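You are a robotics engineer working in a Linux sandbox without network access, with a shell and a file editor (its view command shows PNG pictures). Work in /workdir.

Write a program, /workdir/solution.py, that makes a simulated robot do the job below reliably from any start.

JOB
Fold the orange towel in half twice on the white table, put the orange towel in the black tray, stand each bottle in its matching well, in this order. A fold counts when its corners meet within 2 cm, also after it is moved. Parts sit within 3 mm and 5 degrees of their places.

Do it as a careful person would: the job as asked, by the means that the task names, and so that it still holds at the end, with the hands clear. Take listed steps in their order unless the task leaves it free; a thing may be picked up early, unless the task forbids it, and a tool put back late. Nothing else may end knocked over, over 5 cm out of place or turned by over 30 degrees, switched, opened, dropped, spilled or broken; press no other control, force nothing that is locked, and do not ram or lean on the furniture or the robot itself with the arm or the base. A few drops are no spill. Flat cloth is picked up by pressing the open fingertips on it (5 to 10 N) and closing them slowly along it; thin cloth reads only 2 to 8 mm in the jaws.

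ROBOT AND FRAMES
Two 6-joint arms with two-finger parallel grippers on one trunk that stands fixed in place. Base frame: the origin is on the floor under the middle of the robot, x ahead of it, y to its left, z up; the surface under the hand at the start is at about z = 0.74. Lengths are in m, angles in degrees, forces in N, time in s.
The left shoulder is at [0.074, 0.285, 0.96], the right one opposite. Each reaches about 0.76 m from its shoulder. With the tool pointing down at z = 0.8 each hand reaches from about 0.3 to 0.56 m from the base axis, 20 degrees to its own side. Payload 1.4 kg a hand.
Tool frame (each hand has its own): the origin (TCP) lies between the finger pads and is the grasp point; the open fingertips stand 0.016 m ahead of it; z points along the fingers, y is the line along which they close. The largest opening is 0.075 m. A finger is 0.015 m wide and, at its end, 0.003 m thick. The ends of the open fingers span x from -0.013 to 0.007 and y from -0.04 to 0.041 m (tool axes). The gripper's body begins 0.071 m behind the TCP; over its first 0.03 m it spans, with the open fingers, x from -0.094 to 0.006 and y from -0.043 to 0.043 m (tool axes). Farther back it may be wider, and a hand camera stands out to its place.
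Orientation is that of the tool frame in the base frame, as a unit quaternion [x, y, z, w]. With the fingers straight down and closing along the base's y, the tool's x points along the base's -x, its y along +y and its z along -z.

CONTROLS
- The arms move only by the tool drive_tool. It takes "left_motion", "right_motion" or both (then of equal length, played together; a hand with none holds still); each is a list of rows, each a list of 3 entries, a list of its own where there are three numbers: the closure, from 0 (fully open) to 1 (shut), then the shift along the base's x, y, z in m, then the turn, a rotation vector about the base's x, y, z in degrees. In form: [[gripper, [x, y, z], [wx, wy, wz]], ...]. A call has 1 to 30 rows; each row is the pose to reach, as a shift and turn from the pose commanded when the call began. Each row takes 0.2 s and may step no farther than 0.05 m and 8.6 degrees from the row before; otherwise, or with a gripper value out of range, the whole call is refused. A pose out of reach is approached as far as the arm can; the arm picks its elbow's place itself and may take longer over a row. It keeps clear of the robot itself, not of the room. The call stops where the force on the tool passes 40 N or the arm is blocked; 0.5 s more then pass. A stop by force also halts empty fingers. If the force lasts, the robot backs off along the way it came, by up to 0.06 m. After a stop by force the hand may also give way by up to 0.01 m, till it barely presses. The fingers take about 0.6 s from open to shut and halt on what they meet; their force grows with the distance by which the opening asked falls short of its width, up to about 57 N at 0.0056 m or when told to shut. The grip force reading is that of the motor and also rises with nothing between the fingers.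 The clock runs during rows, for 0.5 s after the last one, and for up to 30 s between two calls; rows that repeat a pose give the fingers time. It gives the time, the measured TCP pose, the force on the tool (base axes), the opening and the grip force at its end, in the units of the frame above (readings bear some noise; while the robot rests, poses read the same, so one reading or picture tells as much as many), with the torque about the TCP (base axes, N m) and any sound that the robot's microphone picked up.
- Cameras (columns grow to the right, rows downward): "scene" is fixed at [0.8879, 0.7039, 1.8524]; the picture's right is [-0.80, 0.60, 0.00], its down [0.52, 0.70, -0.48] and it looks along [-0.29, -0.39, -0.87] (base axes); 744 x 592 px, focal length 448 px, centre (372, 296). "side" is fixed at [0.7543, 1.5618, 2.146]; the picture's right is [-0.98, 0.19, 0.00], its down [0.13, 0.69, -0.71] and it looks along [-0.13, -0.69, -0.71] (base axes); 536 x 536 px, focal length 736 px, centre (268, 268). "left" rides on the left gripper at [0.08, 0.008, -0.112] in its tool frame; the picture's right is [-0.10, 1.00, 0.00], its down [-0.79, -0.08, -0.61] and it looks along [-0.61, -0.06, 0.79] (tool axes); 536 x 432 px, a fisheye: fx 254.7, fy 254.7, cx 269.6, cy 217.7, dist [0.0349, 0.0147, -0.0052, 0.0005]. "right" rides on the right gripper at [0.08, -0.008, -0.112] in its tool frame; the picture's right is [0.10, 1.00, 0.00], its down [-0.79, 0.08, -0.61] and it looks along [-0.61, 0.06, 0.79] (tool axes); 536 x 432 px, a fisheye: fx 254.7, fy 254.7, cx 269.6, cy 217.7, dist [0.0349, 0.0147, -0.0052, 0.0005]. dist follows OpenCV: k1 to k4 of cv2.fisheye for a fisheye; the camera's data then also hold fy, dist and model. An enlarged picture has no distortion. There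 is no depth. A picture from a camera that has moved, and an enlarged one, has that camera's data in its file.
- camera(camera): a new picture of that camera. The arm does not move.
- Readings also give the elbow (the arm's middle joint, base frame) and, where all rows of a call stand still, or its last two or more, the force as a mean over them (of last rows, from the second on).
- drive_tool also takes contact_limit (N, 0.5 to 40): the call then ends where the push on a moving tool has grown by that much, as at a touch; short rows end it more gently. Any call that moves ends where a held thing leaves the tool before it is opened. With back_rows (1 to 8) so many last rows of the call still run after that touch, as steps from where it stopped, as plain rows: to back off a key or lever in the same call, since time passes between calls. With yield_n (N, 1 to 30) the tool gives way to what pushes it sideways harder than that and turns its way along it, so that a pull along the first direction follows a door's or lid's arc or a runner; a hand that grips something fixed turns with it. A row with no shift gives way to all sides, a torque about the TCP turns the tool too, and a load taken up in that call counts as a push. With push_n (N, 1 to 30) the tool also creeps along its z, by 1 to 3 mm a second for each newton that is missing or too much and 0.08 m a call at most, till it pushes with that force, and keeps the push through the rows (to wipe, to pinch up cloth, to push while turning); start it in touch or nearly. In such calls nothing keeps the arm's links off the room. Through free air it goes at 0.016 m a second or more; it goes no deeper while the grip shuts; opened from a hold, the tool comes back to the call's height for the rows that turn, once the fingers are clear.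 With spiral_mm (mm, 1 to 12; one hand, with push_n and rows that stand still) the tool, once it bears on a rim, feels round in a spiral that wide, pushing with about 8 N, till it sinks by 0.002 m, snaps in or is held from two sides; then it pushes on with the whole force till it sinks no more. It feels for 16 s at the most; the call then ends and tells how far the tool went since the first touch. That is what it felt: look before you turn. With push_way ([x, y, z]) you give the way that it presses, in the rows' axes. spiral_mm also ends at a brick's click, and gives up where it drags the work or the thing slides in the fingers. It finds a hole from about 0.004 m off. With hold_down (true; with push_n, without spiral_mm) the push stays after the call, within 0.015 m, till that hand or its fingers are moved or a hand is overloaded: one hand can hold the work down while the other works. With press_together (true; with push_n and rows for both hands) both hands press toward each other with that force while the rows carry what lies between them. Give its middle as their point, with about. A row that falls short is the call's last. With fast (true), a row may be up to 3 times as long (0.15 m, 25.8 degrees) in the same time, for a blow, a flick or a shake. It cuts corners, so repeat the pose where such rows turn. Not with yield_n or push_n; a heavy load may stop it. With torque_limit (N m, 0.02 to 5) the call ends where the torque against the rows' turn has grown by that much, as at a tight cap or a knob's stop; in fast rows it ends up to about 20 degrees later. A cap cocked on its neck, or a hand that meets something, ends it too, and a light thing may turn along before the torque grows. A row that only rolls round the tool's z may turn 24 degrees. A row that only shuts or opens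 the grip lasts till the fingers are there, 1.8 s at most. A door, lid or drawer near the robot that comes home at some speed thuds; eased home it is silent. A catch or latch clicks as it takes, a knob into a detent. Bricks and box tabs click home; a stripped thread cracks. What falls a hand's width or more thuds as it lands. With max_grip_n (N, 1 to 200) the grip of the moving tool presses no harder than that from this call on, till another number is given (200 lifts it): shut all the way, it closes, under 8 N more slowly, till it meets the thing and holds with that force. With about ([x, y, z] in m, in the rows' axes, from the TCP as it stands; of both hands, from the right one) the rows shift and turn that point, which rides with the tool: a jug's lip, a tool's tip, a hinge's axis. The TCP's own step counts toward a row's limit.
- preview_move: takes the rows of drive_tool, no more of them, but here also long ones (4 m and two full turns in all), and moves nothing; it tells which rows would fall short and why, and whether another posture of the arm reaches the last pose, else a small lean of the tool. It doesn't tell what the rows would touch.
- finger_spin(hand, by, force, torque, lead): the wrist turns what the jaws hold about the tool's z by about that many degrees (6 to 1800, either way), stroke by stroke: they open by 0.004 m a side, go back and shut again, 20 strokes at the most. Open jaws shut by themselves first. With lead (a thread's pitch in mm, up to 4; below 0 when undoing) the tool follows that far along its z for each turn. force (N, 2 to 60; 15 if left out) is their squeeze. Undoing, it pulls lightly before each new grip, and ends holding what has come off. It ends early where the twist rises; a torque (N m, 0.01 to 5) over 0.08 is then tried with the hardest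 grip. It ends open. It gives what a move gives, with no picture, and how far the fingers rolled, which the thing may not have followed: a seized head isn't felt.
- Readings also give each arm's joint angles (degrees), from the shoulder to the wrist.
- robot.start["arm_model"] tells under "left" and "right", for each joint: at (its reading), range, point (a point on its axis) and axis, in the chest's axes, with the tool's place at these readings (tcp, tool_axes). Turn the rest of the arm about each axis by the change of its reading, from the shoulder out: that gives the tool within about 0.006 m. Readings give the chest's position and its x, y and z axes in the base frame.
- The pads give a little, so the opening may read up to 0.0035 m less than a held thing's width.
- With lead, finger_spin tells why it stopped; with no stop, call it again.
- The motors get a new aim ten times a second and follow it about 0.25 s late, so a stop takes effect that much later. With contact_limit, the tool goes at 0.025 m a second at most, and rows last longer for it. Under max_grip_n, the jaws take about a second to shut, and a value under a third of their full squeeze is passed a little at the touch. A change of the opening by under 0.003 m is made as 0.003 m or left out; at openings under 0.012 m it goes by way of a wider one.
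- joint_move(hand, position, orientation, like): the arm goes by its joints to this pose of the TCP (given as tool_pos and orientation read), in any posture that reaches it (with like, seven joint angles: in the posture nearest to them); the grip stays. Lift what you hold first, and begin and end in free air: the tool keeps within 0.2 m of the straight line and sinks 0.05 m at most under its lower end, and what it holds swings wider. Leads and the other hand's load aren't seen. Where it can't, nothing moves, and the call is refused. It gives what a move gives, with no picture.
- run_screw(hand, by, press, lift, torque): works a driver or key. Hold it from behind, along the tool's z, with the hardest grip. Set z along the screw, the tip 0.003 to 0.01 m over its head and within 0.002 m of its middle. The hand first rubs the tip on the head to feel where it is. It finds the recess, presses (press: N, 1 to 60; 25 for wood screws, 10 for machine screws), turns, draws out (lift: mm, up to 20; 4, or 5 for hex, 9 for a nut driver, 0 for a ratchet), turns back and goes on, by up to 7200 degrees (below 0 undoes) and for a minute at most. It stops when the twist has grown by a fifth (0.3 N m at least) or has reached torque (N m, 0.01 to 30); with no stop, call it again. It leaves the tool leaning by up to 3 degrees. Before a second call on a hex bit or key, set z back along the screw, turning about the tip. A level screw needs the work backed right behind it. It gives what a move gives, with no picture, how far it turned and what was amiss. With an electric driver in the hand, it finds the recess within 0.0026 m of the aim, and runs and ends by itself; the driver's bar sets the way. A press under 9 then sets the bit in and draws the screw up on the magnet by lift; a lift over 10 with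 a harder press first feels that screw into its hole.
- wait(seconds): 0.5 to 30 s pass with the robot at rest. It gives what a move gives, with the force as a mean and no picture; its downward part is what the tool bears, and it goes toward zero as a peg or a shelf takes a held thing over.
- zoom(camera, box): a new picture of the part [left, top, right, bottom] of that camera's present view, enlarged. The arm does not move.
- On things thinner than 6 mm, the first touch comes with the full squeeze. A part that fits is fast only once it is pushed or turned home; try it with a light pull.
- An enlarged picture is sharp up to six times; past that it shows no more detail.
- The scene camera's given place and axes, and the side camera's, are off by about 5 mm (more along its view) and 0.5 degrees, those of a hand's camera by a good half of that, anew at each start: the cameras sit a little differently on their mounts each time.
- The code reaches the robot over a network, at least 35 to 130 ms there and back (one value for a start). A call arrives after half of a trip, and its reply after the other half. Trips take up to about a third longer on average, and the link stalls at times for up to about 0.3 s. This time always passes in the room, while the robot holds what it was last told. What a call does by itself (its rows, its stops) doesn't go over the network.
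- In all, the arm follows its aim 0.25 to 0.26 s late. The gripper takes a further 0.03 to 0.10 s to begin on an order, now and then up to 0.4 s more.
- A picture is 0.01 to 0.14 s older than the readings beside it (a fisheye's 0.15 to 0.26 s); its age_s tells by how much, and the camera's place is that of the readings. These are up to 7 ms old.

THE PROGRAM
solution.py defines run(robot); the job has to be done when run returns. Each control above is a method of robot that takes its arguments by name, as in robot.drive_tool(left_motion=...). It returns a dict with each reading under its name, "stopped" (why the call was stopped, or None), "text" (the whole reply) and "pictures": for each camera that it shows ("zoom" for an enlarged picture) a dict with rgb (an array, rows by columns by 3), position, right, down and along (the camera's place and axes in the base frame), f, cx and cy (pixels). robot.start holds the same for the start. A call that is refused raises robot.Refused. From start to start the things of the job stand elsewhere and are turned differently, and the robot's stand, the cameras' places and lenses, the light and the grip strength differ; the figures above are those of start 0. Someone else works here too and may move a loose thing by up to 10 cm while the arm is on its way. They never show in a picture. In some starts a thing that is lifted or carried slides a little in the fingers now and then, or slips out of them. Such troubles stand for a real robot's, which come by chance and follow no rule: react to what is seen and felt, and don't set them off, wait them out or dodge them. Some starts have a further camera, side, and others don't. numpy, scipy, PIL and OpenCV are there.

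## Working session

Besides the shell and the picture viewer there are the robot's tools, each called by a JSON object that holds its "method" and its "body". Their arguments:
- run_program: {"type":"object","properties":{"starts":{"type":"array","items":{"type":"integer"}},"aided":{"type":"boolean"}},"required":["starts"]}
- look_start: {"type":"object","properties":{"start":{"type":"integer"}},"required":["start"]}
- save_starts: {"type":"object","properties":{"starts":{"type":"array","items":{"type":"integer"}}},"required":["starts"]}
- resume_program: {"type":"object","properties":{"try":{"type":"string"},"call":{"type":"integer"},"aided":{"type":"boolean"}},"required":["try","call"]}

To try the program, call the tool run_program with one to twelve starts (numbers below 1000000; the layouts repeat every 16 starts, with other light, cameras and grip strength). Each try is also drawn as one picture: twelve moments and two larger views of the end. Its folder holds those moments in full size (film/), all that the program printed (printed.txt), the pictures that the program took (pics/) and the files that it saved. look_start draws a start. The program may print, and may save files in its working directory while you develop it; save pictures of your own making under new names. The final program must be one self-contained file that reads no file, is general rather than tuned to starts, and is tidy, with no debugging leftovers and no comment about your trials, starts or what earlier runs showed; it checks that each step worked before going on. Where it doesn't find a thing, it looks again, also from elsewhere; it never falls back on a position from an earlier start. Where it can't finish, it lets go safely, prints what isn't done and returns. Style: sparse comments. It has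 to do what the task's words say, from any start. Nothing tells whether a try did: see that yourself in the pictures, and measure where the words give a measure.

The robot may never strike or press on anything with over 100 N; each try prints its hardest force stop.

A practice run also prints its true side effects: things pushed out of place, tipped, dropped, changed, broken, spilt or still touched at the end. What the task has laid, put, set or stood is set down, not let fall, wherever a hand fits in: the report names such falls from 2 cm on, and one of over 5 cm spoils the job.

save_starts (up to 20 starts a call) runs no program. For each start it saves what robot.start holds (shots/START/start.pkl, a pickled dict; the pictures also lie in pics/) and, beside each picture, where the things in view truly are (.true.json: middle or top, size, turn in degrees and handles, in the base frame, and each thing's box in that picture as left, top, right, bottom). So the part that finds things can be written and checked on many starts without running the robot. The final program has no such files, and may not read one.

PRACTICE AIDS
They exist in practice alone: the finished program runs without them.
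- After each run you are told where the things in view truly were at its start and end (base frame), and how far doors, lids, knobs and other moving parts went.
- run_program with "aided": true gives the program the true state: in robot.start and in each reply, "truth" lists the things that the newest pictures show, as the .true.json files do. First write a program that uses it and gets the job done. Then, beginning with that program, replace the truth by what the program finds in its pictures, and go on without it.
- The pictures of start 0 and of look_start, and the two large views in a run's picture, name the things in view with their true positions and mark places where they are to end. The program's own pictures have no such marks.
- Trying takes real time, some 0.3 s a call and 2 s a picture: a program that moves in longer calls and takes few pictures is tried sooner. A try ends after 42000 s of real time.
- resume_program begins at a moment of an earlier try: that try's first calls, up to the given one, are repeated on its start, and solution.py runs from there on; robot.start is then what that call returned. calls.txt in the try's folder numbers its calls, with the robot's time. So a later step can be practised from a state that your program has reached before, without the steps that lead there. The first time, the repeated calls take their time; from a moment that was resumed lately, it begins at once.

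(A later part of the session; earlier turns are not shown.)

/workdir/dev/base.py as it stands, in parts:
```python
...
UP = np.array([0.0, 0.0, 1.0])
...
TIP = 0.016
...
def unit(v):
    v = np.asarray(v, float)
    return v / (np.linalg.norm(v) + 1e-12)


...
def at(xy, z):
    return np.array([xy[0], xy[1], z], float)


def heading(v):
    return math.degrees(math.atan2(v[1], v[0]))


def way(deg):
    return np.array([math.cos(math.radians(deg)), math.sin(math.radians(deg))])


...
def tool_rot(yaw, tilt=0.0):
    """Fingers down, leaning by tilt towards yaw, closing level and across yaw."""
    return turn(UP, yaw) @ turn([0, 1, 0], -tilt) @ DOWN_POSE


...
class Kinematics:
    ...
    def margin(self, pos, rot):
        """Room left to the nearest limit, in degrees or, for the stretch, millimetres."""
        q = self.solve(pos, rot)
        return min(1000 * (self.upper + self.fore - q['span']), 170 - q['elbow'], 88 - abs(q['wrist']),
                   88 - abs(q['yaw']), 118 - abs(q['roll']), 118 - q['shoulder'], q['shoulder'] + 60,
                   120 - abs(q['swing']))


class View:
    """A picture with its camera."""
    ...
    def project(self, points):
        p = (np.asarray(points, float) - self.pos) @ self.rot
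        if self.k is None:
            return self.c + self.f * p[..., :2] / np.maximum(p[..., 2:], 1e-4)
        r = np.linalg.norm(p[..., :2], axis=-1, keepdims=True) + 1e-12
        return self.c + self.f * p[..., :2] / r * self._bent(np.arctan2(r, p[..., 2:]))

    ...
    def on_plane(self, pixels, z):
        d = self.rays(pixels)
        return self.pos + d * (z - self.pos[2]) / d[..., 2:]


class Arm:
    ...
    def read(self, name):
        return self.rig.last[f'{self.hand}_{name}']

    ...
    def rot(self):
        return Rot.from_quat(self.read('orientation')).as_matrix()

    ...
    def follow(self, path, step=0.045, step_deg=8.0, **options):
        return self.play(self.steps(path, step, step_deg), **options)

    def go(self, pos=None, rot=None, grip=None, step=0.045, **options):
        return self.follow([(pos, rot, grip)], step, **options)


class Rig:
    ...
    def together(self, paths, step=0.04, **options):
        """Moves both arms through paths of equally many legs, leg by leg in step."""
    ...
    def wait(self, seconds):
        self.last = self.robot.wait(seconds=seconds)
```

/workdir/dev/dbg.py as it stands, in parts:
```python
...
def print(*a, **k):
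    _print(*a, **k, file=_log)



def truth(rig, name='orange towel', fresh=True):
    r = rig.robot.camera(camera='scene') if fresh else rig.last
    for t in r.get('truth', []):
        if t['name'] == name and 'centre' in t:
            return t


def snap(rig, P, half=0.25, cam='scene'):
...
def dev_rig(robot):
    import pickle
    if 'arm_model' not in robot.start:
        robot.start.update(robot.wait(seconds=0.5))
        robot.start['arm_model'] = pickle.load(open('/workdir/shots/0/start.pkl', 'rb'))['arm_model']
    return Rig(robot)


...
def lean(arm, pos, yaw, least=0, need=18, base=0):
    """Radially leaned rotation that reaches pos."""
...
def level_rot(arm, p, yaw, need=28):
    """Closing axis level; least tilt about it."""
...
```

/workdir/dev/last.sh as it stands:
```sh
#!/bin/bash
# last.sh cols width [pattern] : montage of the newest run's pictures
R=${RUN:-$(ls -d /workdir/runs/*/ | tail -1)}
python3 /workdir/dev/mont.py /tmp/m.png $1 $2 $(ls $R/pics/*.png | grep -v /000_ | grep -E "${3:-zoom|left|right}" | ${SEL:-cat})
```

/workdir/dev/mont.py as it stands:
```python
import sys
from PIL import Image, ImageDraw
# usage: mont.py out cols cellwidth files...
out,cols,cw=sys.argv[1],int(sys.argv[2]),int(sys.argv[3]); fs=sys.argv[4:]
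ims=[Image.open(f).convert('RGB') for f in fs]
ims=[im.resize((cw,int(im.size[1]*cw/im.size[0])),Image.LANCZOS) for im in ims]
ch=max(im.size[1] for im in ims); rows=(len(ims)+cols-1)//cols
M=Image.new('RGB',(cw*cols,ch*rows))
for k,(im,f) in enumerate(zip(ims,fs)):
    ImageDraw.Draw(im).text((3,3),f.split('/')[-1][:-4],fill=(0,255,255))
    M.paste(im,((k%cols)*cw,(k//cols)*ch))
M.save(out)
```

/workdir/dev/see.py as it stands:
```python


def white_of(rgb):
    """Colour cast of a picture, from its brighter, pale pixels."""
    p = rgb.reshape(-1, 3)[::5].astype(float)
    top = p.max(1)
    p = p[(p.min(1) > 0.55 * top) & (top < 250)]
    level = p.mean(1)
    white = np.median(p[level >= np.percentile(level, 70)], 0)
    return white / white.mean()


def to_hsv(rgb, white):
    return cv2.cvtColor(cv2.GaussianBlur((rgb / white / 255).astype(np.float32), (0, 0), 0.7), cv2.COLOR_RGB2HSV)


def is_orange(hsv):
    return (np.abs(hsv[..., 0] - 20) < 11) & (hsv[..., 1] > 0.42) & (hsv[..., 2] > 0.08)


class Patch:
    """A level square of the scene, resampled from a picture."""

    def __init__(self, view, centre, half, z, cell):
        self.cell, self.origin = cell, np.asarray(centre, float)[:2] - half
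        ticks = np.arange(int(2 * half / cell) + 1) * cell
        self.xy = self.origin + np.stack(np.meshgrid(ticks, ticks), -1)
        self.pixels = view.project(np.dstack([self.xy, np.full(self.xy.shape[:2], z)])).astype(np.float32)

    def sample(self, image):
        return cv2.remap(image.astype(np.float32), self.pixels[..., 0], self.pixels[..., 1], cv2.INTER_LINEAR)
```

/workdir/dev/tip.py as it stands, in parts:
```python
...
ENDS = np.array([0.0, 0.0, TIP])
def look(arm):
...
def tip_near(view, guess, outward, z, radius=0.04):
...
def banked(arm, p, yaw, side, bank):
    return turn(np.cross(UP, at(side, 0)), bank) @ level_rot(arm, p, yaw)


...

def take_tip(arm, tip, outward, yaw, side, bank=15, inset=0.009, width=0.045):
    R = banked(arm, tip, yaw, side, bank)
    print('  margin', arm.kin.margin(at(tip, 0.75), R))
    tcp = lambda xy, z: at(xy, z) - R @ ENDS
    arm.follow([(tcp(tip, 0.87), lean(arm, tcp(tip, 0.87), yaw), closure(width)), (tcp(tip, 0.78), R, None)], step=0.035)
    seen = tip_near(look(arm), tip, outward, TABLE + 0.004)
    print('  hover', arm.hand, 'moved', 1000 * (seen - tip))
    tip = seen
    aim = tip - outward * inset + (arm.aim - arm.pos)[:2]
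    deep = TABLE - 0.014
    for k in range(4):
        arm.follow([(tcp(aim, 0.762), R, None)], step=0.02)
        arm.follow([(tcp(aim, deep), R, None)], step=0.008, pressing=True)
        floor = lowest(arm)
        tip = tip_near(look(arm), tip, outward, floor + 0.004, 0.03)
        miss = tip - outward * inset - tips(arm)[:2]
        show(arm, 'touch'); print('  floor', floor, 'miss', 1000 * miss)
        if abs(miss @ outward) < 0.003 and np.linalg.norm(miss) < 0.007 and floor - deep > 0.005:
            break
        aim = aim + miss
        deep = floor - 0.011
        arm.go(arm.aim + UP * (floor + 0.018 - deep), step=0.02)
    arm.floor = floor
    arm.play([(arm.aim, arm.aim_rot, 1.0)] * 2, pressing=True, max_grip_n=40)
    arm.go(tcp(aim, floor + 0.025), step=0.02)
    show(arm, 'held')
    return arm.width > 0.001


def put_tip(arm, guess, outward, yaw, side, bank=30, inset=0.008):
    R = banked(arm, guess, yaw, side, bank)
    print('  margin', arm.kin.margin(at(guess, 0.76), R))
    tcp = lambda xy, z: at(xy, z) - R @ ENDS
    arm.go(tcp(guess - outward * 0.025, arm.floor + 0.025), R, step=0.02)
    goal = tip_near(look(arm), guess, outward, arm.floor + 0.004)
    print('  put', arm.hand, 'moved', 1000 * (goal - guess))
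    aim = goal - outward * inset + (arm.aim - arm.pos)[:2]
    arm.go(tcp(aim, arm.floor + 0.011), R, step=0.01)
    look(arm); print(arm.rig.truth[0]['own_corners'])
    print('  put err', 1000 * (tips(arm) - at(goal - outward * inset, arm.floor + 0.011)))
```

View /tmp/m.png

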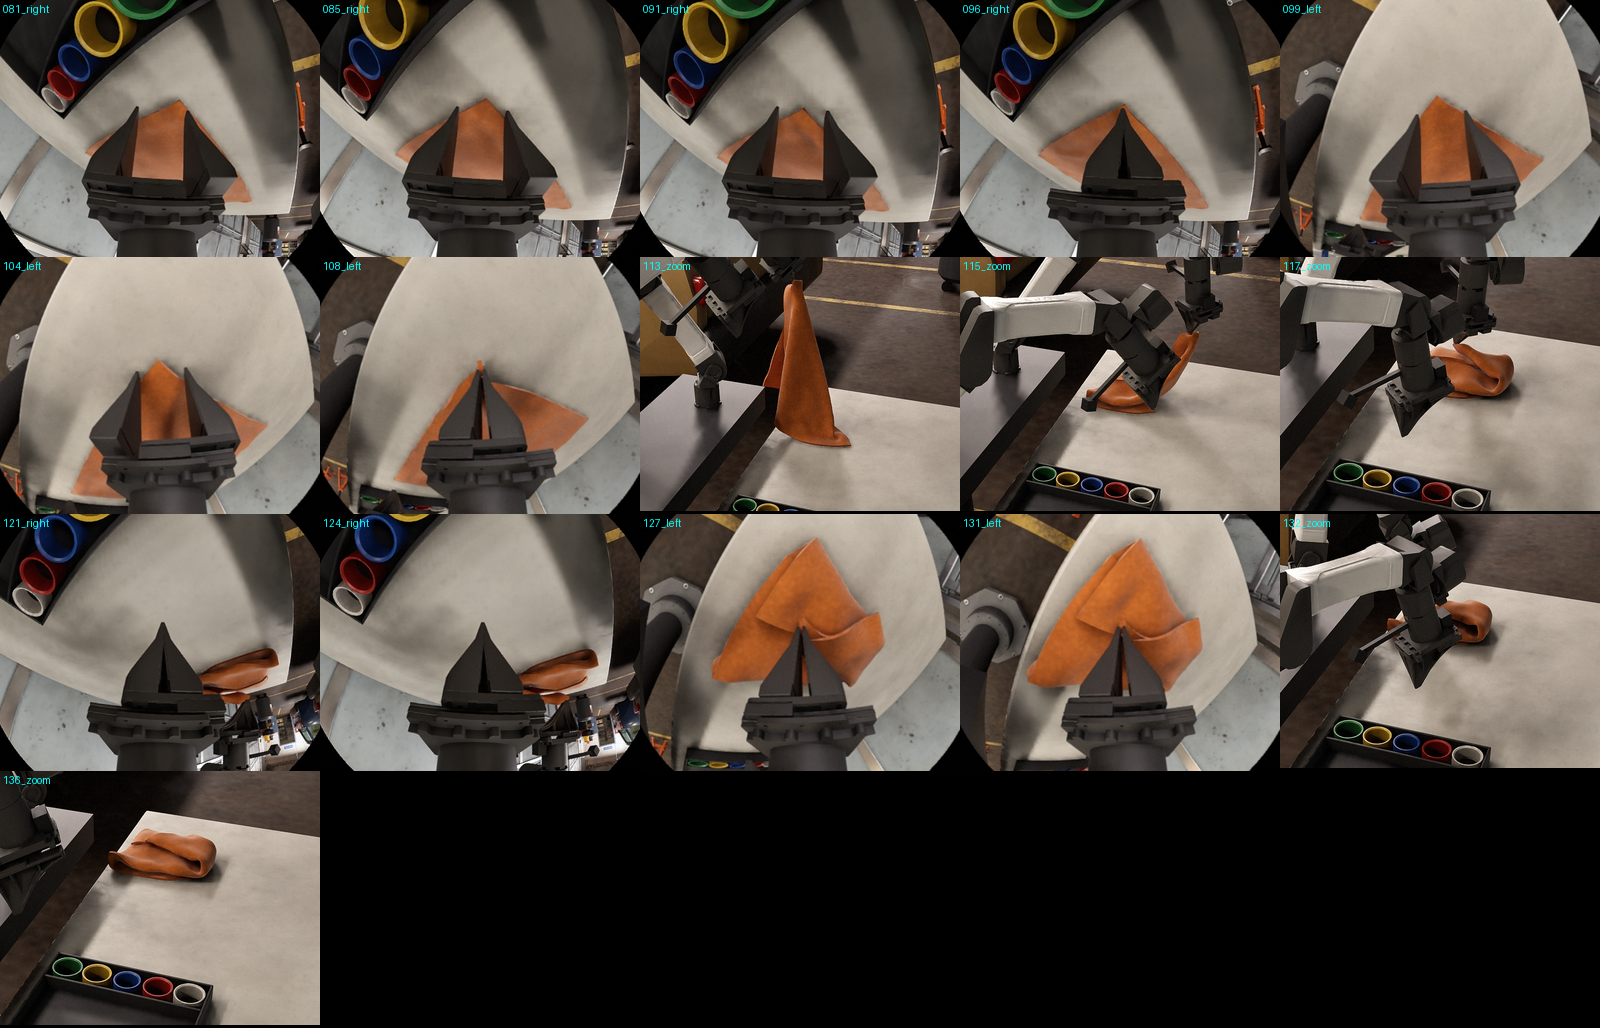

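```bash
cd /workdir; cat > /tmp/t.py <<'E'
exec(open('/workdir/dev/base.py').read())
import pickle,json,glob,os
np.set_printoptions(precision=4,suppress=True,linewidth=200)
from PIL import Image,ImageDraw
s=pickle.load(open('shots/8/start.pkl','rb')); cam='right'
v=View(s['pictures'][cam]); R=Rot.from_quat(s[cam+'_orientation']).as_matrix(); p=np.array(s[cam+'_tool_pos'])
g=cv2.GaussianBlur(v.rgb.astype(np.float32).mean(2),(0,0),0.8)
o=(v.pos-p)@R
print(s[cam+'_width'])
for name,u0,sg in (('a',200,-1),('b',337,1)):
  for row in list(range(176,196,2))+list(range(196,250,6)):
    line=g[row]; 
    seg=line[u0-45:u0+45]; 
    dark=np.where(seg<70)[0]
    if len(dark)==0: continue
    print(name,row,dark.min()+u0-45,dark.max()+u0-45,end=' | ')
  print()
Image.fromarray(v.rgb).crop((150,160,390,270)).resize((1440,660),Image.BICUBIC).save('/tmp/m.png')
E
python3 /tmp/t.py
```

```text
0.075
a 178 198 202 | a 180 196 203 | a 182 194 203 | a 184 193 203 | a 186 191 203 | a 188 189 203 | a 190 188 203 | a 192 186 203 | a 194 184 203 | a 196 183 203 | a 202 178 202 | a 208 155 201 | a 214 155 201 | a 220 155 201 | a 226 155 201 | a 232 155 199 | a 238 155 198 | a 244 155 198 | 
b 190 335 381 | b 192 334 381 | b 194 333 381 | b 196 333 381 | b 202 331 346 | b 208 330 350 | b 214 330 354 | b 220 330 359 | b 226 330 365 | b 232 330 371 | b 238 330 377 | b 244 330 381 | 
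```

View /tmp/m.png

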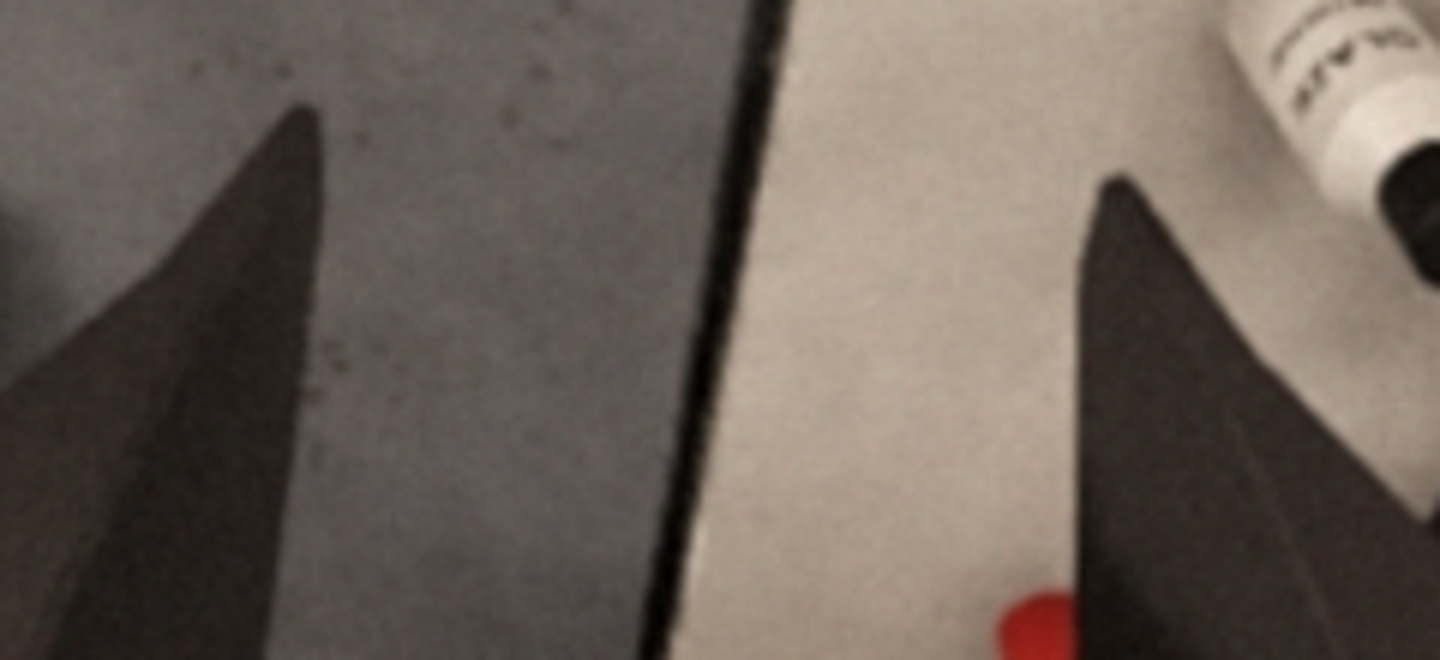

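```bash
cd /workdir; cat > /tmp/t.py <<'E'
exec(open('/workdir/dev/base.py').read()); exec(open('/workdir/dev/see.py').read())
import pickle,json,glob,os
np.set_printoptions(precision=4,suppress=True,linewidth=200)
def toolview(s,cam):
    v=View(s['pictures'][cam]); R=Rot.from_quat(s[cam+'_orientation']).as_matrix(); p=np.array(s[cam+'_tool_pos'])
    v.pos=(v.pos-p)@R; v.rot=R.T@v.rot; return v
s=pickle.load(open('shots/8/start.pkl','rb')); v=toolview(s,'right')
a=np.array([(160,270),(290,112),(320,115),(324,190),(305,380)])/6+[150,160]-.5
b=np.array([(1262,362),(1132,180),(1103,182),(1079,262),(1078,450)])/6+[150,160]-.5
A,B=v.on_plane(a,TIP)[:,:2],v.on_plane(b,TIP)[:,:2]
print(A,B); print((A*[1,-1]+B)/2)
OUT=(A*[1,-1]+B)/2
def shift(v):
    patch=Patch(v,[0,0],0.08,TIP,0.0005)
    img=np.log(patch.sample(v.rgb.max(2))+8)
    kern=np.zeros((281,281),np.float32)
    t=np.zeros((281,281),np.uint8)
    for sg in (1,-1):
        poly=np.vstack([OUT,[[-0.04,OUT[-1,1]],[-0.04,OUT[0,1]+.03]]])*[1,sg]
        cv2.fillPoly(t,[np.round((poly/0.0005+140)*16).astype(np.int32)],255,cv2.LINE_AA,4)
    t=t.astype(np.float32)/255
    score=0
    for dx,dy in ((1,0),(0,1)):
        k=cv2.Sobel(cv2.GaussianBlur(t,(0,0),1),cv2.CV_32F,dx,dy); k[:,:140-24]=0
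        g=np.tanh(cv2.Sobel(img,cv2.CV_32F,dx,dy)/0.6)
        score=score-cv2.matchTemplate(g,k,cv2.TM_CCORR)
    j,i=np.unravel_index(score.argmax(),score.shape)
    return (np.array([i,j])-20)*0.5, score.max()
res={'left':[],'right':[]}
for d in sorted(glob.glob('shots/*'),key=lambda s:int(s.split('/')[1])):
    s=pickle.load(open(d+'/start.pkl','rb'))
    out=[shift(toolview(s,c)) for c in ('left','right')]
    print(d,[(o[0].tolist(),round(float(o[1]))) for o in out])
    for c,o in zip(res,out): res[c].append(o[0])
for c in res: print(np.mean(res[c],0),np.std(res[c],0))
E
python3 /tmp/t.py
```

```text
[[-0.0142 -0.0596]
 [ 0.0061 -0.0438]
 [ 0.006  -0.0408]
 [-0.0027 -0.0408]
 [-0.0278 -0.0444]] [[-0.015   0.061 ]
 [ 0.0064  0.0398]
 [ 0.0058  0.0369]
 [-0.004   0.0367]
 [-0.0296  0.0429]]
[[-0.0146  0.0603]
 [ 0.0062  0.0418]
 [ 0.0059  0.0389]
 [-0.0034  0.0388]
 [-0.0287  0.0437]]
shots/0 [([-8.0, -1.0], 732), ([-8.5, -1.0], 576)]
shots/1 [([-5.0, 1.5], 566), ([-3.0, 2.0], 1110)]
shots/2 [([-6.0, -2.0], 686), ([-5.0, 1.5], 1298)]
shots/3 [([-3.5, -1.5], 565), ([-8.5, 2.5], 1265)]
shots/4 [([-4.0, 1.0], 864), ([-1.5, -3.0], 1193)]
shots/5 [([-7.5, 2.5], 828), ([-6.5, 0.5], 839)]
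shots/6 [([-1.5, -2.5], 726), ([-7.0, 1.0], 1134)]
shots/7 [([-4.5, -1.5], 654), ([-3.0, 1.0], 624)]
shots/8 [([-6.5, 4.0], 623), ([-0.5, -1.5], 1457)]
shots/9 [([-4.0, 4.0], 737), ([-4.5, 0.5], 848)]
shots/10 [([-7.0, -4.0], 505), ([-2.5, -3.0], 1136)]
shots/11 [([1.5, -1.5], 588), ([-1.5, 2.0], 1127)]
shots/12 [([-5.5, 1.0], 982), ([-2.5, 1.5], 1494)]
shots/13 [([-4.5, 0.0], 855), ([-5.0, 0.0], 1339)]
shots/14 [([-5.0, 0.0], 695), ([-3.5, 0.0], 1430)]
shots/15 [([-2.5, -2.0], 578), ([7.0, 1.0], 543)]
shots/18 [([-8.5, 6.5], 698), ([-9.5, 1.0], 1007)]
shots/34 [([0.0, 1.5], 704), ([-3.5, -3.5], 771)]
shots/50 [([-4.5, -4.5], 1167), ([-3.5, -0.5], 1315)]
shots/66 [([-6.0, 3.0], 938), ([-6.5, 1.5], 1276)]
shots/82 [([-2.0, -1.0], 726), ([-4.5, -1.5], 1166)]
shots/100 [([-1.0, -1.5], 603), ([-6.0, -2.5], 1400)]
shots/101 [([-5.5, 4.5], 585), ([0.5, -3.5], 1131)]
shots/103 [([-1.5, -2.5], 801), ([-5.0, 2.0], 767)]
shots/105 [([-5.0, 2.5], 740), ([-3.5, 1.0], 1447)]
shots/107 [([-4.0, 0.5], 680), ([-5.0, 2.0], 1226)]
shots/108 [([-5.0, 0.0], 765), ([-4.0, 1.0], 1181)]
shots/109 [([-3.0, -2.5], 591), ([-3.5, 1.0], 1072)]
shots/110 [([-7.0, -4.0], 667), ([-0.5, 2.5], 1161)]
shots/111 [([-1.5, -1.5], 638), ([9.0, 5.5], 623)]
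shots/115 [([-6.0, 4.5], 844), ([-6.0, -2.5], 598)]
shots/120 [([-3.5, 2.5], 879), ([-1.0, 1.5], 1224)]
shots/122 [([2.0, -0.5], 657), ([-6.0, -1.0], 753)]
shots/129 [([-1.0, -3.5], 733), ([-2.5, 0.0], 1411)]
shots/134 [([-6.0, -3.0], 537), ([9.0, -5.5], 604)]
shots/144 [([-7.5, -3.0], 672), ([-4.0, 0.0], 1222)]
[-4.1667 -0.1111] [2.5604 2.7465]
[-3.1111  0.0972] [4.1351 2.1532]
```

```bash
cd /workdir; cat > /tmp/t.py <<'E'
exec(open('/workdir/dev/base.py').read()); exec(open('/workdir/dev/see.py').read())
import json
from PIL import Image,ImageDraw
M=Image.new('RGB',(1600,500))
for k,(f,pos,fl) in enumerate([('runs/016_start7/pics/091_right',[0.301,0.1653,0.7699],.7489),('runs/014_start7/pics/091_right',[0.3055,0.1643,0.7639],.7484)]):
    j=json.load(open(f+'.json')); j['rgb']=np.array(Image.open(f+'.png').convert('RGB')); v=View(j)
    print({a:b for a,b in j.items() if a!='rgb'})
    # tool rot from the camera
    Rc=np.array([[0.10,1,0],[-0.79,0.08,-0.61],[-0.61,0.06,0.79]]).T; Rc=Rot.from_matrix(Rc).as_matrix(); R=v.rot@Rc.T
    print((v.pos-pos)@R, R[:,2])
    im=Image.fromarray(j['rgb']).crop((190,140,350,240)).resize((800,500),Image.BICUBIC); d=ImageDraw.Draw(im)
    for x,c in ((-.013,'red'),(0,'lime'),(.009,'cyan')):
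        for y in (-.0235,0,.0235):
            u=(v.project(pos+R@[x,y,.016])+.5-[190,140])*5; d.ellipse([*(u-3),*(u+3)],fill=c)
    M.paste(im,(k*800,0))
M.save('/tmp/m.png')
E
python3 /tmp/t.py
```

```text
{'position': [0.215, 0.0989, 0.8551], 'right': [-0.7418, 0.6059, -0.2874], 'down': [0.2141, 0.6201, 0.7547], 'along': [0.6355, 0.4984, -0.5898], 'f': 254.7, 'cx': 269.6, 'cy': 217.7, 'fy': 254.7, 'dist': [0.0349, 0.0147, -0.0052, 0.0005], 'model': 'fisheye', 'age_s': 0.241}
[ 0.080111   -0.00886268 -0.11210567] [ 0.37165958  0.01592682 -0.92823246]
{'position': [0.236, 0.0816, 0.8501], 'right': [-0.771, 0.6365, -0.0228], 'down': [0.3645, 0.4703, 0.8037], 'along': [0.5222, 0.6113, -0.5946], 'f': 254.7, 'cx': 269.6, 'cy': 217.7, 'fy': 254.7, 'dist': [0.0349, 0.0147, -0.0052, 0.0005], 'model': 'fisheye', 'age_s': 0.229}
[ 0.07990788 -0.00894143 -0.11240446] [ 0.19008373  0.19691666 -0.96181703]
```

View /tmp/m.png

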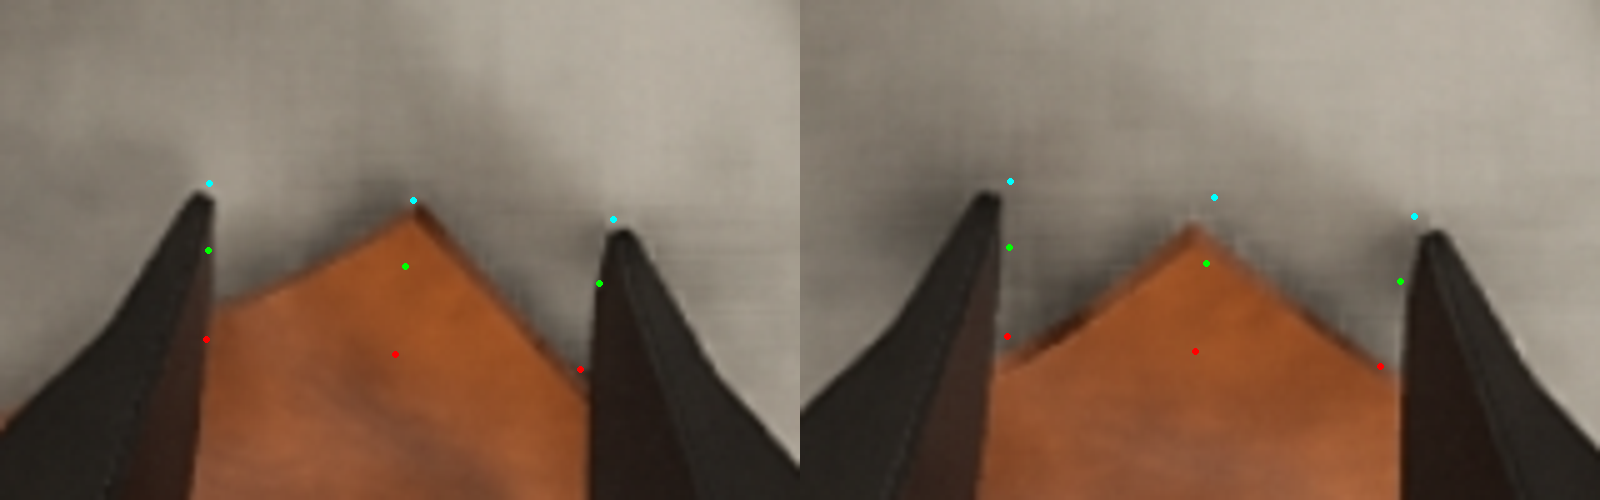

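```bash
cd /workdir; cat > /tmp/t.py <<'E'
exec(open('/workdir/dev/base.py').read()); exec(open('/workdir/dev/see.py').read())
import pickle,json,glob,os
from PIL import Image
OUT=np.array([[-0.0146,0.0603],[0.0062,0.0418],[0.0059,0.0389],[-0.0034,0.0388],[-0.0287,0.0437]])
s0=pickle.load(open('shots/7/start.pkl','rb'))
def toolview(s,cam):
    v=View(s['pictures'][cam]); R=Rot.from_quat(s[cam+'_orientation']).as_matrix(); p=np.array(s[cam+'_tool_pos'])
    v.pos=(v.pos-p)@R; v.rot=R.T@v.rot; return v
def shift(v,w):
    patch=Patch(v,[0,0],0.08,TIP,0.0005)
    img=np.log(patch.sample(v.rgb.max(2))+8)
    t=np.zeros((281,281),np.uint8)
    for sg in (1,-1):
        poly=(np.vstack([OUT,[[-0.04,OUT[-1,1]],[-0.04,OUT[0,1]+.03]]])+[0,(w-.075)/2])*[1,sg]
        cv2.fillPoly(t,[np.round((poly/0.0005+140)*16).astype(np.int32)],255,cv2.LINE_AA,4)
    t=t.astype(np.float32)/255
    score=0
    for dx,dy in ((1,0),(0,1)):
        k=cv2.Sobel(cv2.GaussianBlur(t,(0,0),1),cv2.CV_32F,dx,dy); k[:,:140-24]=0
        g=np.tanh(cv2.Sobel(img,cv2.CV_32F,dx,dy)/0.6)
        score=score-cv2.matchTemplate(g,k,cv2.TM_CCORR)
    j,i=np.unravel_index(score.argmax(),score.shape)
    return float(score.max()),((np.array([i,j])-20)*0.5).tolist(), w
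for cam in ('left','right'):
  v=toolview(s0,cam)
  for f in [f'shots/7/pics/000_{cam}.png']+sorted(glob.glob(f'runs/01[346]_start7/pics/*_{cam}.png')):
    v.rgb=np.array(Image.open(f).convert('RGB'))
    print(f,max(shift(v,w) for w in np.arange(0,0.08,0.0025)))
E
python3 /tmp/t.py
```

```text
shots/7/pics/000_left.png (810.9337158203125, [-7.0, 8.5], np.float64(0.0575))
runs/013_start7/pics/081_left.png (1392.613525390625, [-4.5, 0.0], np.float64(0.0725))
runs/013_start7/pics/085_left.png (608.855224609375, [-8.5, -0.5], np.float64(0.0025))
runs/013_start7/pics/089_left.png (1166.9088134765625, [-6.5, 0.0], np.float64(0.05))
runs/013_start7/pics/095_left.png (1429.505859375, [-4.5, 0.0], np.float64(0.0725))
runs/013_start7/pics/099_left.png (697.4589233398438, [-3.0, -0.5], np.float64(0.0025))
runs/013_start7/pics/103_left.png (1337.2354736328125, [-6.5, 0.0], np.float64(0.05))
runs/013_start7/pics/109_left.png (1489.787109375, [-4.5, 0.0], np.float64(0.0725))
runs/013_start7/pics/113_left.png (780.0556030273438, [-10.0, 0.0], np.float64(0.0))
runs/013_start7/pics/117_left.png (1260.0010986328125, [-6.0, 0.0], np.float64(0.05))
runs/013_start7/pics/123_left.png (1476.41943359375, [-4.5, 0.0], np.float64(0.0725))
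runs/013_start7/pics/127_left.png (735.6881103515625, [-8.0, 0.0], np.float64(0.0))
runs/013_start7/pics/131_left.png (1271.073486328125, [-6.5, 0.0], np.float64(0.05))
runs/014_start7/pics/097_left.png (1237.8714599609375, [-6.0, 0.0], np.float64(0.0475))
runs/014_start7/pics/101_left.png (1110.0244140625, [-6.5, 0.0], np.float64(0.0475))
runs/014_start7/pics/122_left.png (501.4498291015625, [-4.0, 0.5], np.float64(0.0))
runs/014_start7/pics/126_left.png (577.447998046875, [-3.5, 0.5], np.float64(0.0))
runs/016_start7/pics/099_left.png (1243.1236572265625, [-6.5, 0.0], np.float64(0.0425))
runs/016_start7/pics/104_left.png (1111.0821533203125, [-6.5, 0.0], np.float64(0.0425))
runs/016_start7/pics/108_left.png (558.5074462890625, [-9.5, 9.0], np.float64(0.0125))
runs/016_start7/pics/127_left.png (503.4929504394531, [-10.0, 2.5], np.float64(0.0))
runs/016_start7/pics/131_left.png (532.472900390625, [-10.0, 1.5], np.float64(0.0))
shots/7/pics/000_right.png (749.3513793945312, [-3.0, -5.5], np.float64(0.0625))
runs/014_start7/pics/081_right.png (1174.00634765625, [-2.0, 0.5], np.float64(0.0475))
runs/014_start7/pics/085_right.png (1149.78662109375, [-2.0, 0.5], np.float64(0.0475))
runs/014_start7/pics/091_right.png (1132.87060546875, [-1.5, 0.5], np.float64(0.0475))
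runs/014_start7/pics/116_right.png (787.119140625, [-10.0, 1.0], np.float64(0.0))
runs/014_start7/pics/119_right.png (794.0189819335938, [-10.0, 0.5], np.float64(0.0))
runs/016_start7/pics/081_right.png (1171.2913818359375, [-3.0, 0.5], np.float64(0.045))
runs/016_start7/pics/085_right.png (1122.4443359375, [0.0, 0.0], np.float64(0.0425))
runs/016_start7/pics/091_right.png (1070.4049072265625, [-3.0, 0.5], np.float64(0.045))
runs/016_start7/pics/096_right.png (505.0081787109375, [-0.5, -10.0], np.float64(0.0125))
runs/016_start7/pics/121_right.png (387.0731201171875, [-6.5, -6.0], np.float64(0.0025))
runs/016_start7/pics/124_right.png (392.66693115234375, [-6.5, -10.0], np.float64(0.01))
```

```bash
cd /workdir; cat > dev/e9.py <<'E'
def run(robot):
    rig = dev_rig(robot); L, R = rig.left, rig.right
    for i, yaw, side in ((0, -45, way(225)), (1, 45, way(135))):
        for bank, inset in ((0, 0.012), (15, 0.014), (30, 0.014), (30, 0.022)):
            T = truth(rig); C = np.array(T['own_corners'])[:, :2]; c = np.array(T['centre'])[:2]
            out = unit(C[i] - c)
            print('TEST', i, bank, inset)
            ok = take_tip(L, C[i], out, yaw, side, bank, inset)
            R0, p0 = L.aim_rot, L.aim
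            L.go(p0 + at(-out * 0.015, 0.07), tool_rot(yaw))
            look(L)
            print('   tip in tool', (1000 * (np.array(rig.truth[0]['own_corners'][i]) - L.pos) @ L.rot).round(0))
            snap(rig, L.pos - UP * 0.03, 0.07)
            L.follow([(p0 + at(out * 0.012, -0.002), R0, None), (p0 + at(out * 0.012, -0.012), R0, None), (None, None, 0.5), (None, None, 0.5), (p0 + UP * 0.03, None, None)], step=0.02)
E
cat dev/base.py dev/see.py dev/dbg.py dev/tip.py dev/e9.py > solution.py
```

```text
(no output)
```

{"method": "resume_program", "body": {"try": "008_start7", "call": 58, "aided": true}}

```text
start 7: the program ran to its end; ended at 265 s after 131 calls; force stops 0; side effects: none; picture: runs/017_start7/film.png
truly, at the start (base frame, m): orange towel middle [0.398, 0.407, 0.759], its own corners [[0.324, 0.462, 0.743], [0.294, 0.348, 0.743], [0.573, 0.357, 0.745], [0.408, 0.523, 0.743]], 31% lying open; white table top [0.55, 0.115, 0.74], turned -90.0 degrees; black tray top [0.37, -0.108, 0.744], turned -90.0 degrees; glaze bottle middle [0.327, -0.305, 0.795], turned 20.0 degrees; polish bottle middle [0.395, -0.37, 0.795], turned 10.0 degrees; sealant bottle middle [0.257, -0.414, 0.79], turned 83.0 degrees; compound bottle middle [0.481, -0.403, 0.79], turned 16.0 degrees; wax bottle middle [0.638, -0.307, 0.785], turned 86.0 degrees; black tray middle [0.37, -0.075, 0.755], turned -90.0 degrees
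truly, at the end (base frame, m): orange towel middle [0.444, 0.368, 0.744], its own corners [[0.295, 0.565, 0.743], [0.252, 0.215, 0.746], [0.591, 0.176, 0.746], [0.624, 0.532, 0.743]], 94% lying open; white table top [0.55, 0.115, 0.74], turned -90.0 degrees; black tray top [0.37, -0.108, 0.744], turned -90.0 degrees; glaze bottle middle [0.327, -0.305, 0.795], turned 20.0 degrees; polish bottle middle [0.395, -0.37, 0.795], turned 10.0 degrees; sealant bottle middle [0.257, -0.414, 0.79], turned 83.0 degrees; compound bottle middle [0.481, -0.403, 0.79], turned 16.0 degrees; wax bottle middle [0.638, -0.307, 0.785], turned 86.0 degrees; black tray middle [0.37, -0.075, 0.755], turned -90.0 degrees; timing belt middle [0.43, -0.735, 0.751], turned 0.0 degrees
```

```bash
cd /workdir; R=$(ls -d runs/*/ | tail -1); grep -E "TEST|held|tool|towel|!" $R/log.txt | cut -c1-150; dev/last.sh 4 400 zoom
```

```text
TEST 0 0 0.012
held t=125.3 pos=[0.3089 0.5082 0.7819] err=[-3.7792 -0.9631 -0.2827] rot=[ 0.2  0.7 -0.2] F=[-1.  -0.8 -1.7] w=0.004 gf=51.2 stop=None
   tip in tool [12. -2. 10.]
  towel [[0.308, 0.506, 0.841], [0.303, 0.181, 0.744], [0.66, 0.185, 0.745], [0.615, 0.541, 0.743]] 0.9 0.847
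TEST 0 15 0.014
held t=150.7 pos=[0.3105 0.5169 0.7829] err=[-3.595  -1.1772 -0.147 ] rot=[ 0.8  0.8 -0.1] F=[-0.3 -0.4 -3.9] w=0.0047 gf=37.5 stop=None
   tip in tool [20.  1.  9.]
  towel [[0.312, 0.523, 0.846], [0.291, 0.217, 0.744], [0.646, 0.188, 0.745], [0.606, 0.544, 0.743]] 0.85 0.862
TEST 0 30 0.014
held t=170.5 pos=[0.3259 0.5512 0.7862] err=[-2.5954 -0.8931  0.7513] rot=[ 0.5  0.8 -0.3] F=[-0.8  0.2 -2.5] w=0.0 gf=17.8 stop=None
   tip in tool [ 25.  47. 107.]
  towel [[0.35, 0.591, 0.752], [0.281, 0.246, 0.743], [0.635, 0.187, 0.745], [0.607, 0.544, 0.743]] 0.85 0.771
TEST 0 30 0.022
held t=190.8 pos=[0.3597 0.569  0.7859] err=[-4.4703 -0.8784 -0.5932] rot=[0.3 0.7 0. ] F=[ 0.8  0.1 -3.3] w=0.0 gf=17.2 stop=None
   tip in tool [ 32.  48. 108.]
  towel [[0.381, 0.613, 0.752], [0.278, 0.279, 0.743], [0.624, 0.186, 0.745], [0.611, 0.543, 0.743]] 0.81 0.771
TEST 1 0 0.012
held t=209.9 pos=[0.293  0.2813 0.7836] err=[-2.0256 -5.042   0.8579] rot=[-1.8 -0.5 -0.1] F=[ 4.  -0.2 -2.4] w=0.0025 gf=50.4 stop=None
   tip in tool [15.  1.  9.]
  towel [[0.335, 0.589, 0.745], [0.296, 0.278, 0.845], [0.607, 0.182, 0.745], [0.617, 0.539, 0.743]] 0.82 0.848
TEST 1 15 0.014
held t=225.9 pos=[0.272  0.2592 0.7826] err=[-4.2079 -4.7278  1.4571] rot=[-1.4  0.1 -0.1] F=[ 0.6  0.7 -2.8] w=0.0025 gf=51.1 stop=None
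   tip in tool [20.  3. 14.]
  towel [[0.31, 0.576, 0.743], [0.272, 0.256, 0.838], [0.593, 0.177, 0.746], [0.622, 0.533, 0.743]] 0.87 0.838
TEST 1 30 0.014
   ! left 237.6  [-2.0927 -4.3392 30.9464] 1.5 left hand out of reach, approached as far as the arm can: row 3 (row 3: the arm would meet the robot's 
   ! left 242.3 astray [-4.1927 -2.4392 24.258 ] 0.3 
held t=242.3 pos=[0.2574 0.2497 0.8086] err=[0. 0. 0.] rot=[0. 0. 0.] F=[-1.4 -1.2 -1. ] w=0.0 gf=24.5 stop=None
   tip in tool [ 42.  -7. 133.]
  towel [[0.305, 0.573, 0.743], [0.248, 0.224, 0.746], [0.59, 0.175, 0.746], [0.623, 0.532, 0.743]] 0.93 0.765
TEST 1 30 0.022
   ! left 254.7  [ 3.1709 -3.637  32.3541] 1.7 left hand out of reach, approached as far as the arm can: row 3 (row 3: the arm would meet the robot's 
   ! left 259.2 astray [ 0.8709 -1.237  23.3638] 0.5 
held t=259.2 pos=[0.2652 0.2463 0.809 ] err=[0. 0. 0.] rot=[0. 0. 0.] F=[ 0.1  0.7 -1.8] w=0.0 gf=0.2 stop=None
   tip in tool [ 50.  -9. 133.]
  towel [[0.295, 0.565, 0.743], [0.252, 0.215, 0.746], [0.591, 0.176, 0.746], [0.624, 0.532, 0.743]] 0.94 0.763
```

View /tmp/m.png

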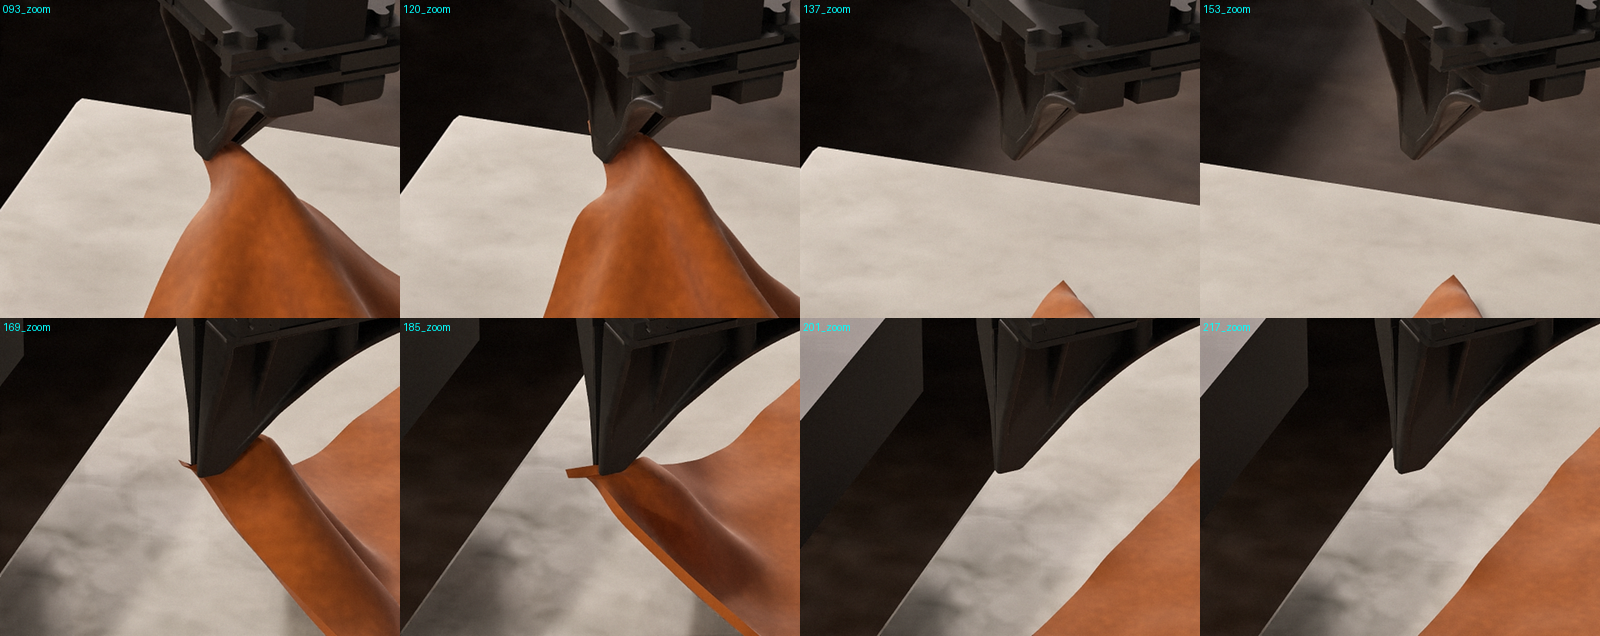

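```bash
cd /workdir; python3 - <<'E'
s=open('/workdir/dev/tip.py').read()
s=s[:s.index('def put_tip')]
s=s.replace("def take_tip(arm, tip, outward, yaw, side, bank=15, inset=0.009, width=0.045):\n    R = banked(arm, tip, yaw, side, bank)\n    print('  margin', arm.kin.margin(at(tip, 0.75), R))","def take_tip(arm, tip, outward, yaw, inset=0.010, width=0.045):\n    R = level_rot(arm, tip, yaw)")
s+='''

def hold_pose(arm, pos, yaw):
    """Pose that puts the fingertips at pos."""
    pos = np.asarray(pos, float)
    rot = lean(arm, pos, yaw)
    rot = lean(arm, pos - rot @ ENDS, yaw)
    return pos - rot @ ENDS, rot, None
'''
open('/workdir/dev/tip.py','w').write(s)
E
cat > dev/e7.py <<'E'
def run(robot):
    rig = dev_rig(robot); L, R = rig.left, rig.right
    T = truth(rig); C = np.array(T['own_corners'])[:, :2]; c = np.array(T['centre'])[:2]
    yaws = {R: 45, L: -45}
    for arm, i in ((R, 1), (L, 0)):
        assert take_tip(arm, C[i], unit(C[i] - c), yaws[arm])
    half = 0.176
    ym, xe = 0.32, 0.20
    def both(*legs, step=0.03):
        rig.together({arm: [hold_pose(arm, [x, ym + half * (1 if arm is L else -1), z], yaws[arm]) for x, z in legs] for arm in (L, R)}, step)
    both((0.33, 0.9), (0.30, 1.0), (xe, 1.13))
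    rig.wait(1)
    snap(rig, [0.3, ym, 0.93], 0.3)
    both((xe + 0.07, 1.075), (xe + 0.15, 1.01), (xe + 0.28, 0.90), (xe + 0.2, 0.87))
    snap(rig, [0.35, ym, 0.8], 0.25)
    look(L); look(R)
    C = np.array(rig.truth[0]['own_corners'])[:, :2]
    B = {R: C[2], L: C[3]}
    across = unit(B[L] - B[R]); back = np.array([across[1], -across[0]])
    yaws = {R: heading(back) + 45, L: heading(back) - 45}
    inset = {a: way(yaws[a]) * 0.008 for a in B}
    def to(*legs, step=0.02):
        rig.together({a: [hold_pose(a, at(B[a] + inset[a] + back * d, a.floor + h), yaws[a]) for d, h in legs] for a in B}, step)
    to((0.10, 0.12), (0.055, 0.07), (0.03, 0.035))
    for a in B:
        seen = tip_near(look(a), B[a], -way(yaws[a]), a.floor + 0.004)
        print('seen', a.hand, 1000 * (seen - B[a]))
        B[a] = seen + (a.aim - a.pos)[:2]
    snap(rig, [0.35, ym, 0.8], 0.25)
    to((0.0, 0.010))
    look(L); look(R)
    snap(rig, [0.35, ym, 0.8], 0.25)
    rig.together({a: [(None, None, 0.6), (None, None, 0.6)] for a in yaws})
    rig.together({a: [(a.aim + UP * 0.1, lean(a, a.aim + UP * 0.1, yaws[a]), None)] for a in yaws}, 0.02)
    rig.together({L: [([0.25, 0.45, 1.0], tool_rot(0, 20), None)], R: [([0.25, -0.1, 1.0], tool_rot(30, 20), None)]})
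    snap(rig, [0.35, ym, 0.75], 0.25)
E
cat dev/base.py dev/see.py dev/dbg.py dev/tip.py dev/e7.py > solution.py
```

```text
(no output)
```

{"method": "resume_program", "body": {"try": "008_start7", "call": 58, "aided": true}}

```text
start 7: the program ran to its end; ended at 177 s after 55 calls; force stops 0; side effects: none; picture: runs/018_start7/film.png
truly, at the start (base frame, m): orange towel middle [0.398, 0.407, 0.759], its own corners [[0.324, 0.462, 0.743], [0.294, 0.348, 0.743], [0.573, 0.357, 0.745], [0.408, 0.523, 0.743]], 31% lying open; white table top [0.55, 0.115, 0.74], turned -90.0 degrees; black tray top [0.37, -0.108, 0.744], turned -90.0 degrees; glaze bottle middle [0.327, -0.305, 0.795], turned 20.0 degrees; polish bottle middle [0.395, -0.37, 0.795], turned 10.0 degrees; sealant bottle middle [0.257, -0.414, 0.79], turned 83.0 degrees; compound bottle middle [0.481, -0.403, 0.79], turned 16.0 degrees; wax bottle middle [0.638, -0.307, 0.785], turned 86.0 degrees; black tray middle [0.37, -0.075, 0.755], turned -90.0 degrees
truly, at the end (base frame, m): orange towel middle [0.376, 0.332, 0.747], its own corners [[0.307, 0.507, 0.759], [0.273, 0.169, 0.753], [0.272, 0.166, 0.743], [0.302, 0.52, 0.743]], 52% lying open; white table top [0.55, 0.115, 0.74], turned -90.0 degrees; black tray top [0.37, -0.108, 0.744], turned -90.0 degrees; glaze bottle middle [0.327, -0.305, 0.795], turned 20.0 degrees; polish bottle middle [0.395, -0.37, 0.795], turned 10.0 degrees; sealant bottle middle [0.257, -0.414, 0.79], turned 83.0 degrees; compound bottle middle [0.481, -0.403, 0.79], turned 16.0 degrees; wax bottle middle [0.638, -0.307, 0.785], turned 86.0 degrees; black tray middle [0.37, -0.075, 0.755], turned -90.0 degrees
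```

```bash
cd /workdir; R=$(ls -d runs/*/ | tail -1); grep -vE "touch|floor" $R/log.txt | cut -c1-170; SEL="tail -11" dev/last.sh 4 400
```

```text
  hover right moved [-2.6667 15.3333]
held t=133.9 pos=[0.3026 0.1637 0.7815] err=[-1.5918 -0.0898 -7.3587] rot=[-0.4  0.4  0.2] F=[-2.1 -4.9 -0.7] w=0.0025 gf=51.0 stop=None
  hover left moved [-3.2 -3.8]
held t=149.7 pos=[0.2974 0.4995 0.781 ] err=[-5.4852 -4.8427 -0.3828] rot=[-0.5  0.9 -0.3] F=[ 1.4  0.3 -2.1] w=0.0047 gf=49.5 stop=None
  towel [[0.191, 0.492, 1.122], [0.203, 0.145, 1.119], [0.27, 0.165, 0.786], [0.227, 0.514, 0.81]] 0.13 1.125
  towel [[0.393, 0.491, 0.872], [0.4, 0.142, 0.865], [0.282, 0.161, 0.743], [0.304, 0.519, 0.744]] 0.55 0.88
seen right [-5.6667  9.3333]
seen left [1.8 2.2]
  towel [[0.333, 0.506, 0.78], [0.324, 0.157, 0.781], [0.282, 0.161, 0.743], [0.304, 0.519, 0.744]] 0.54 0.788
  towel [[0.308, 0.515, 0.757], [0.289, 0.166, 0.754], [0.271, 0.167, 0.743], [0.303, 0.52, 0.744]] 0.51 0.766
  towel [[0.307, 0.507, 0.759], [0.273, 0.169, 0.753], [0.272, 0.166, 0.743], [0.302, 0.52, 0.743]] 0.52 0.768
```

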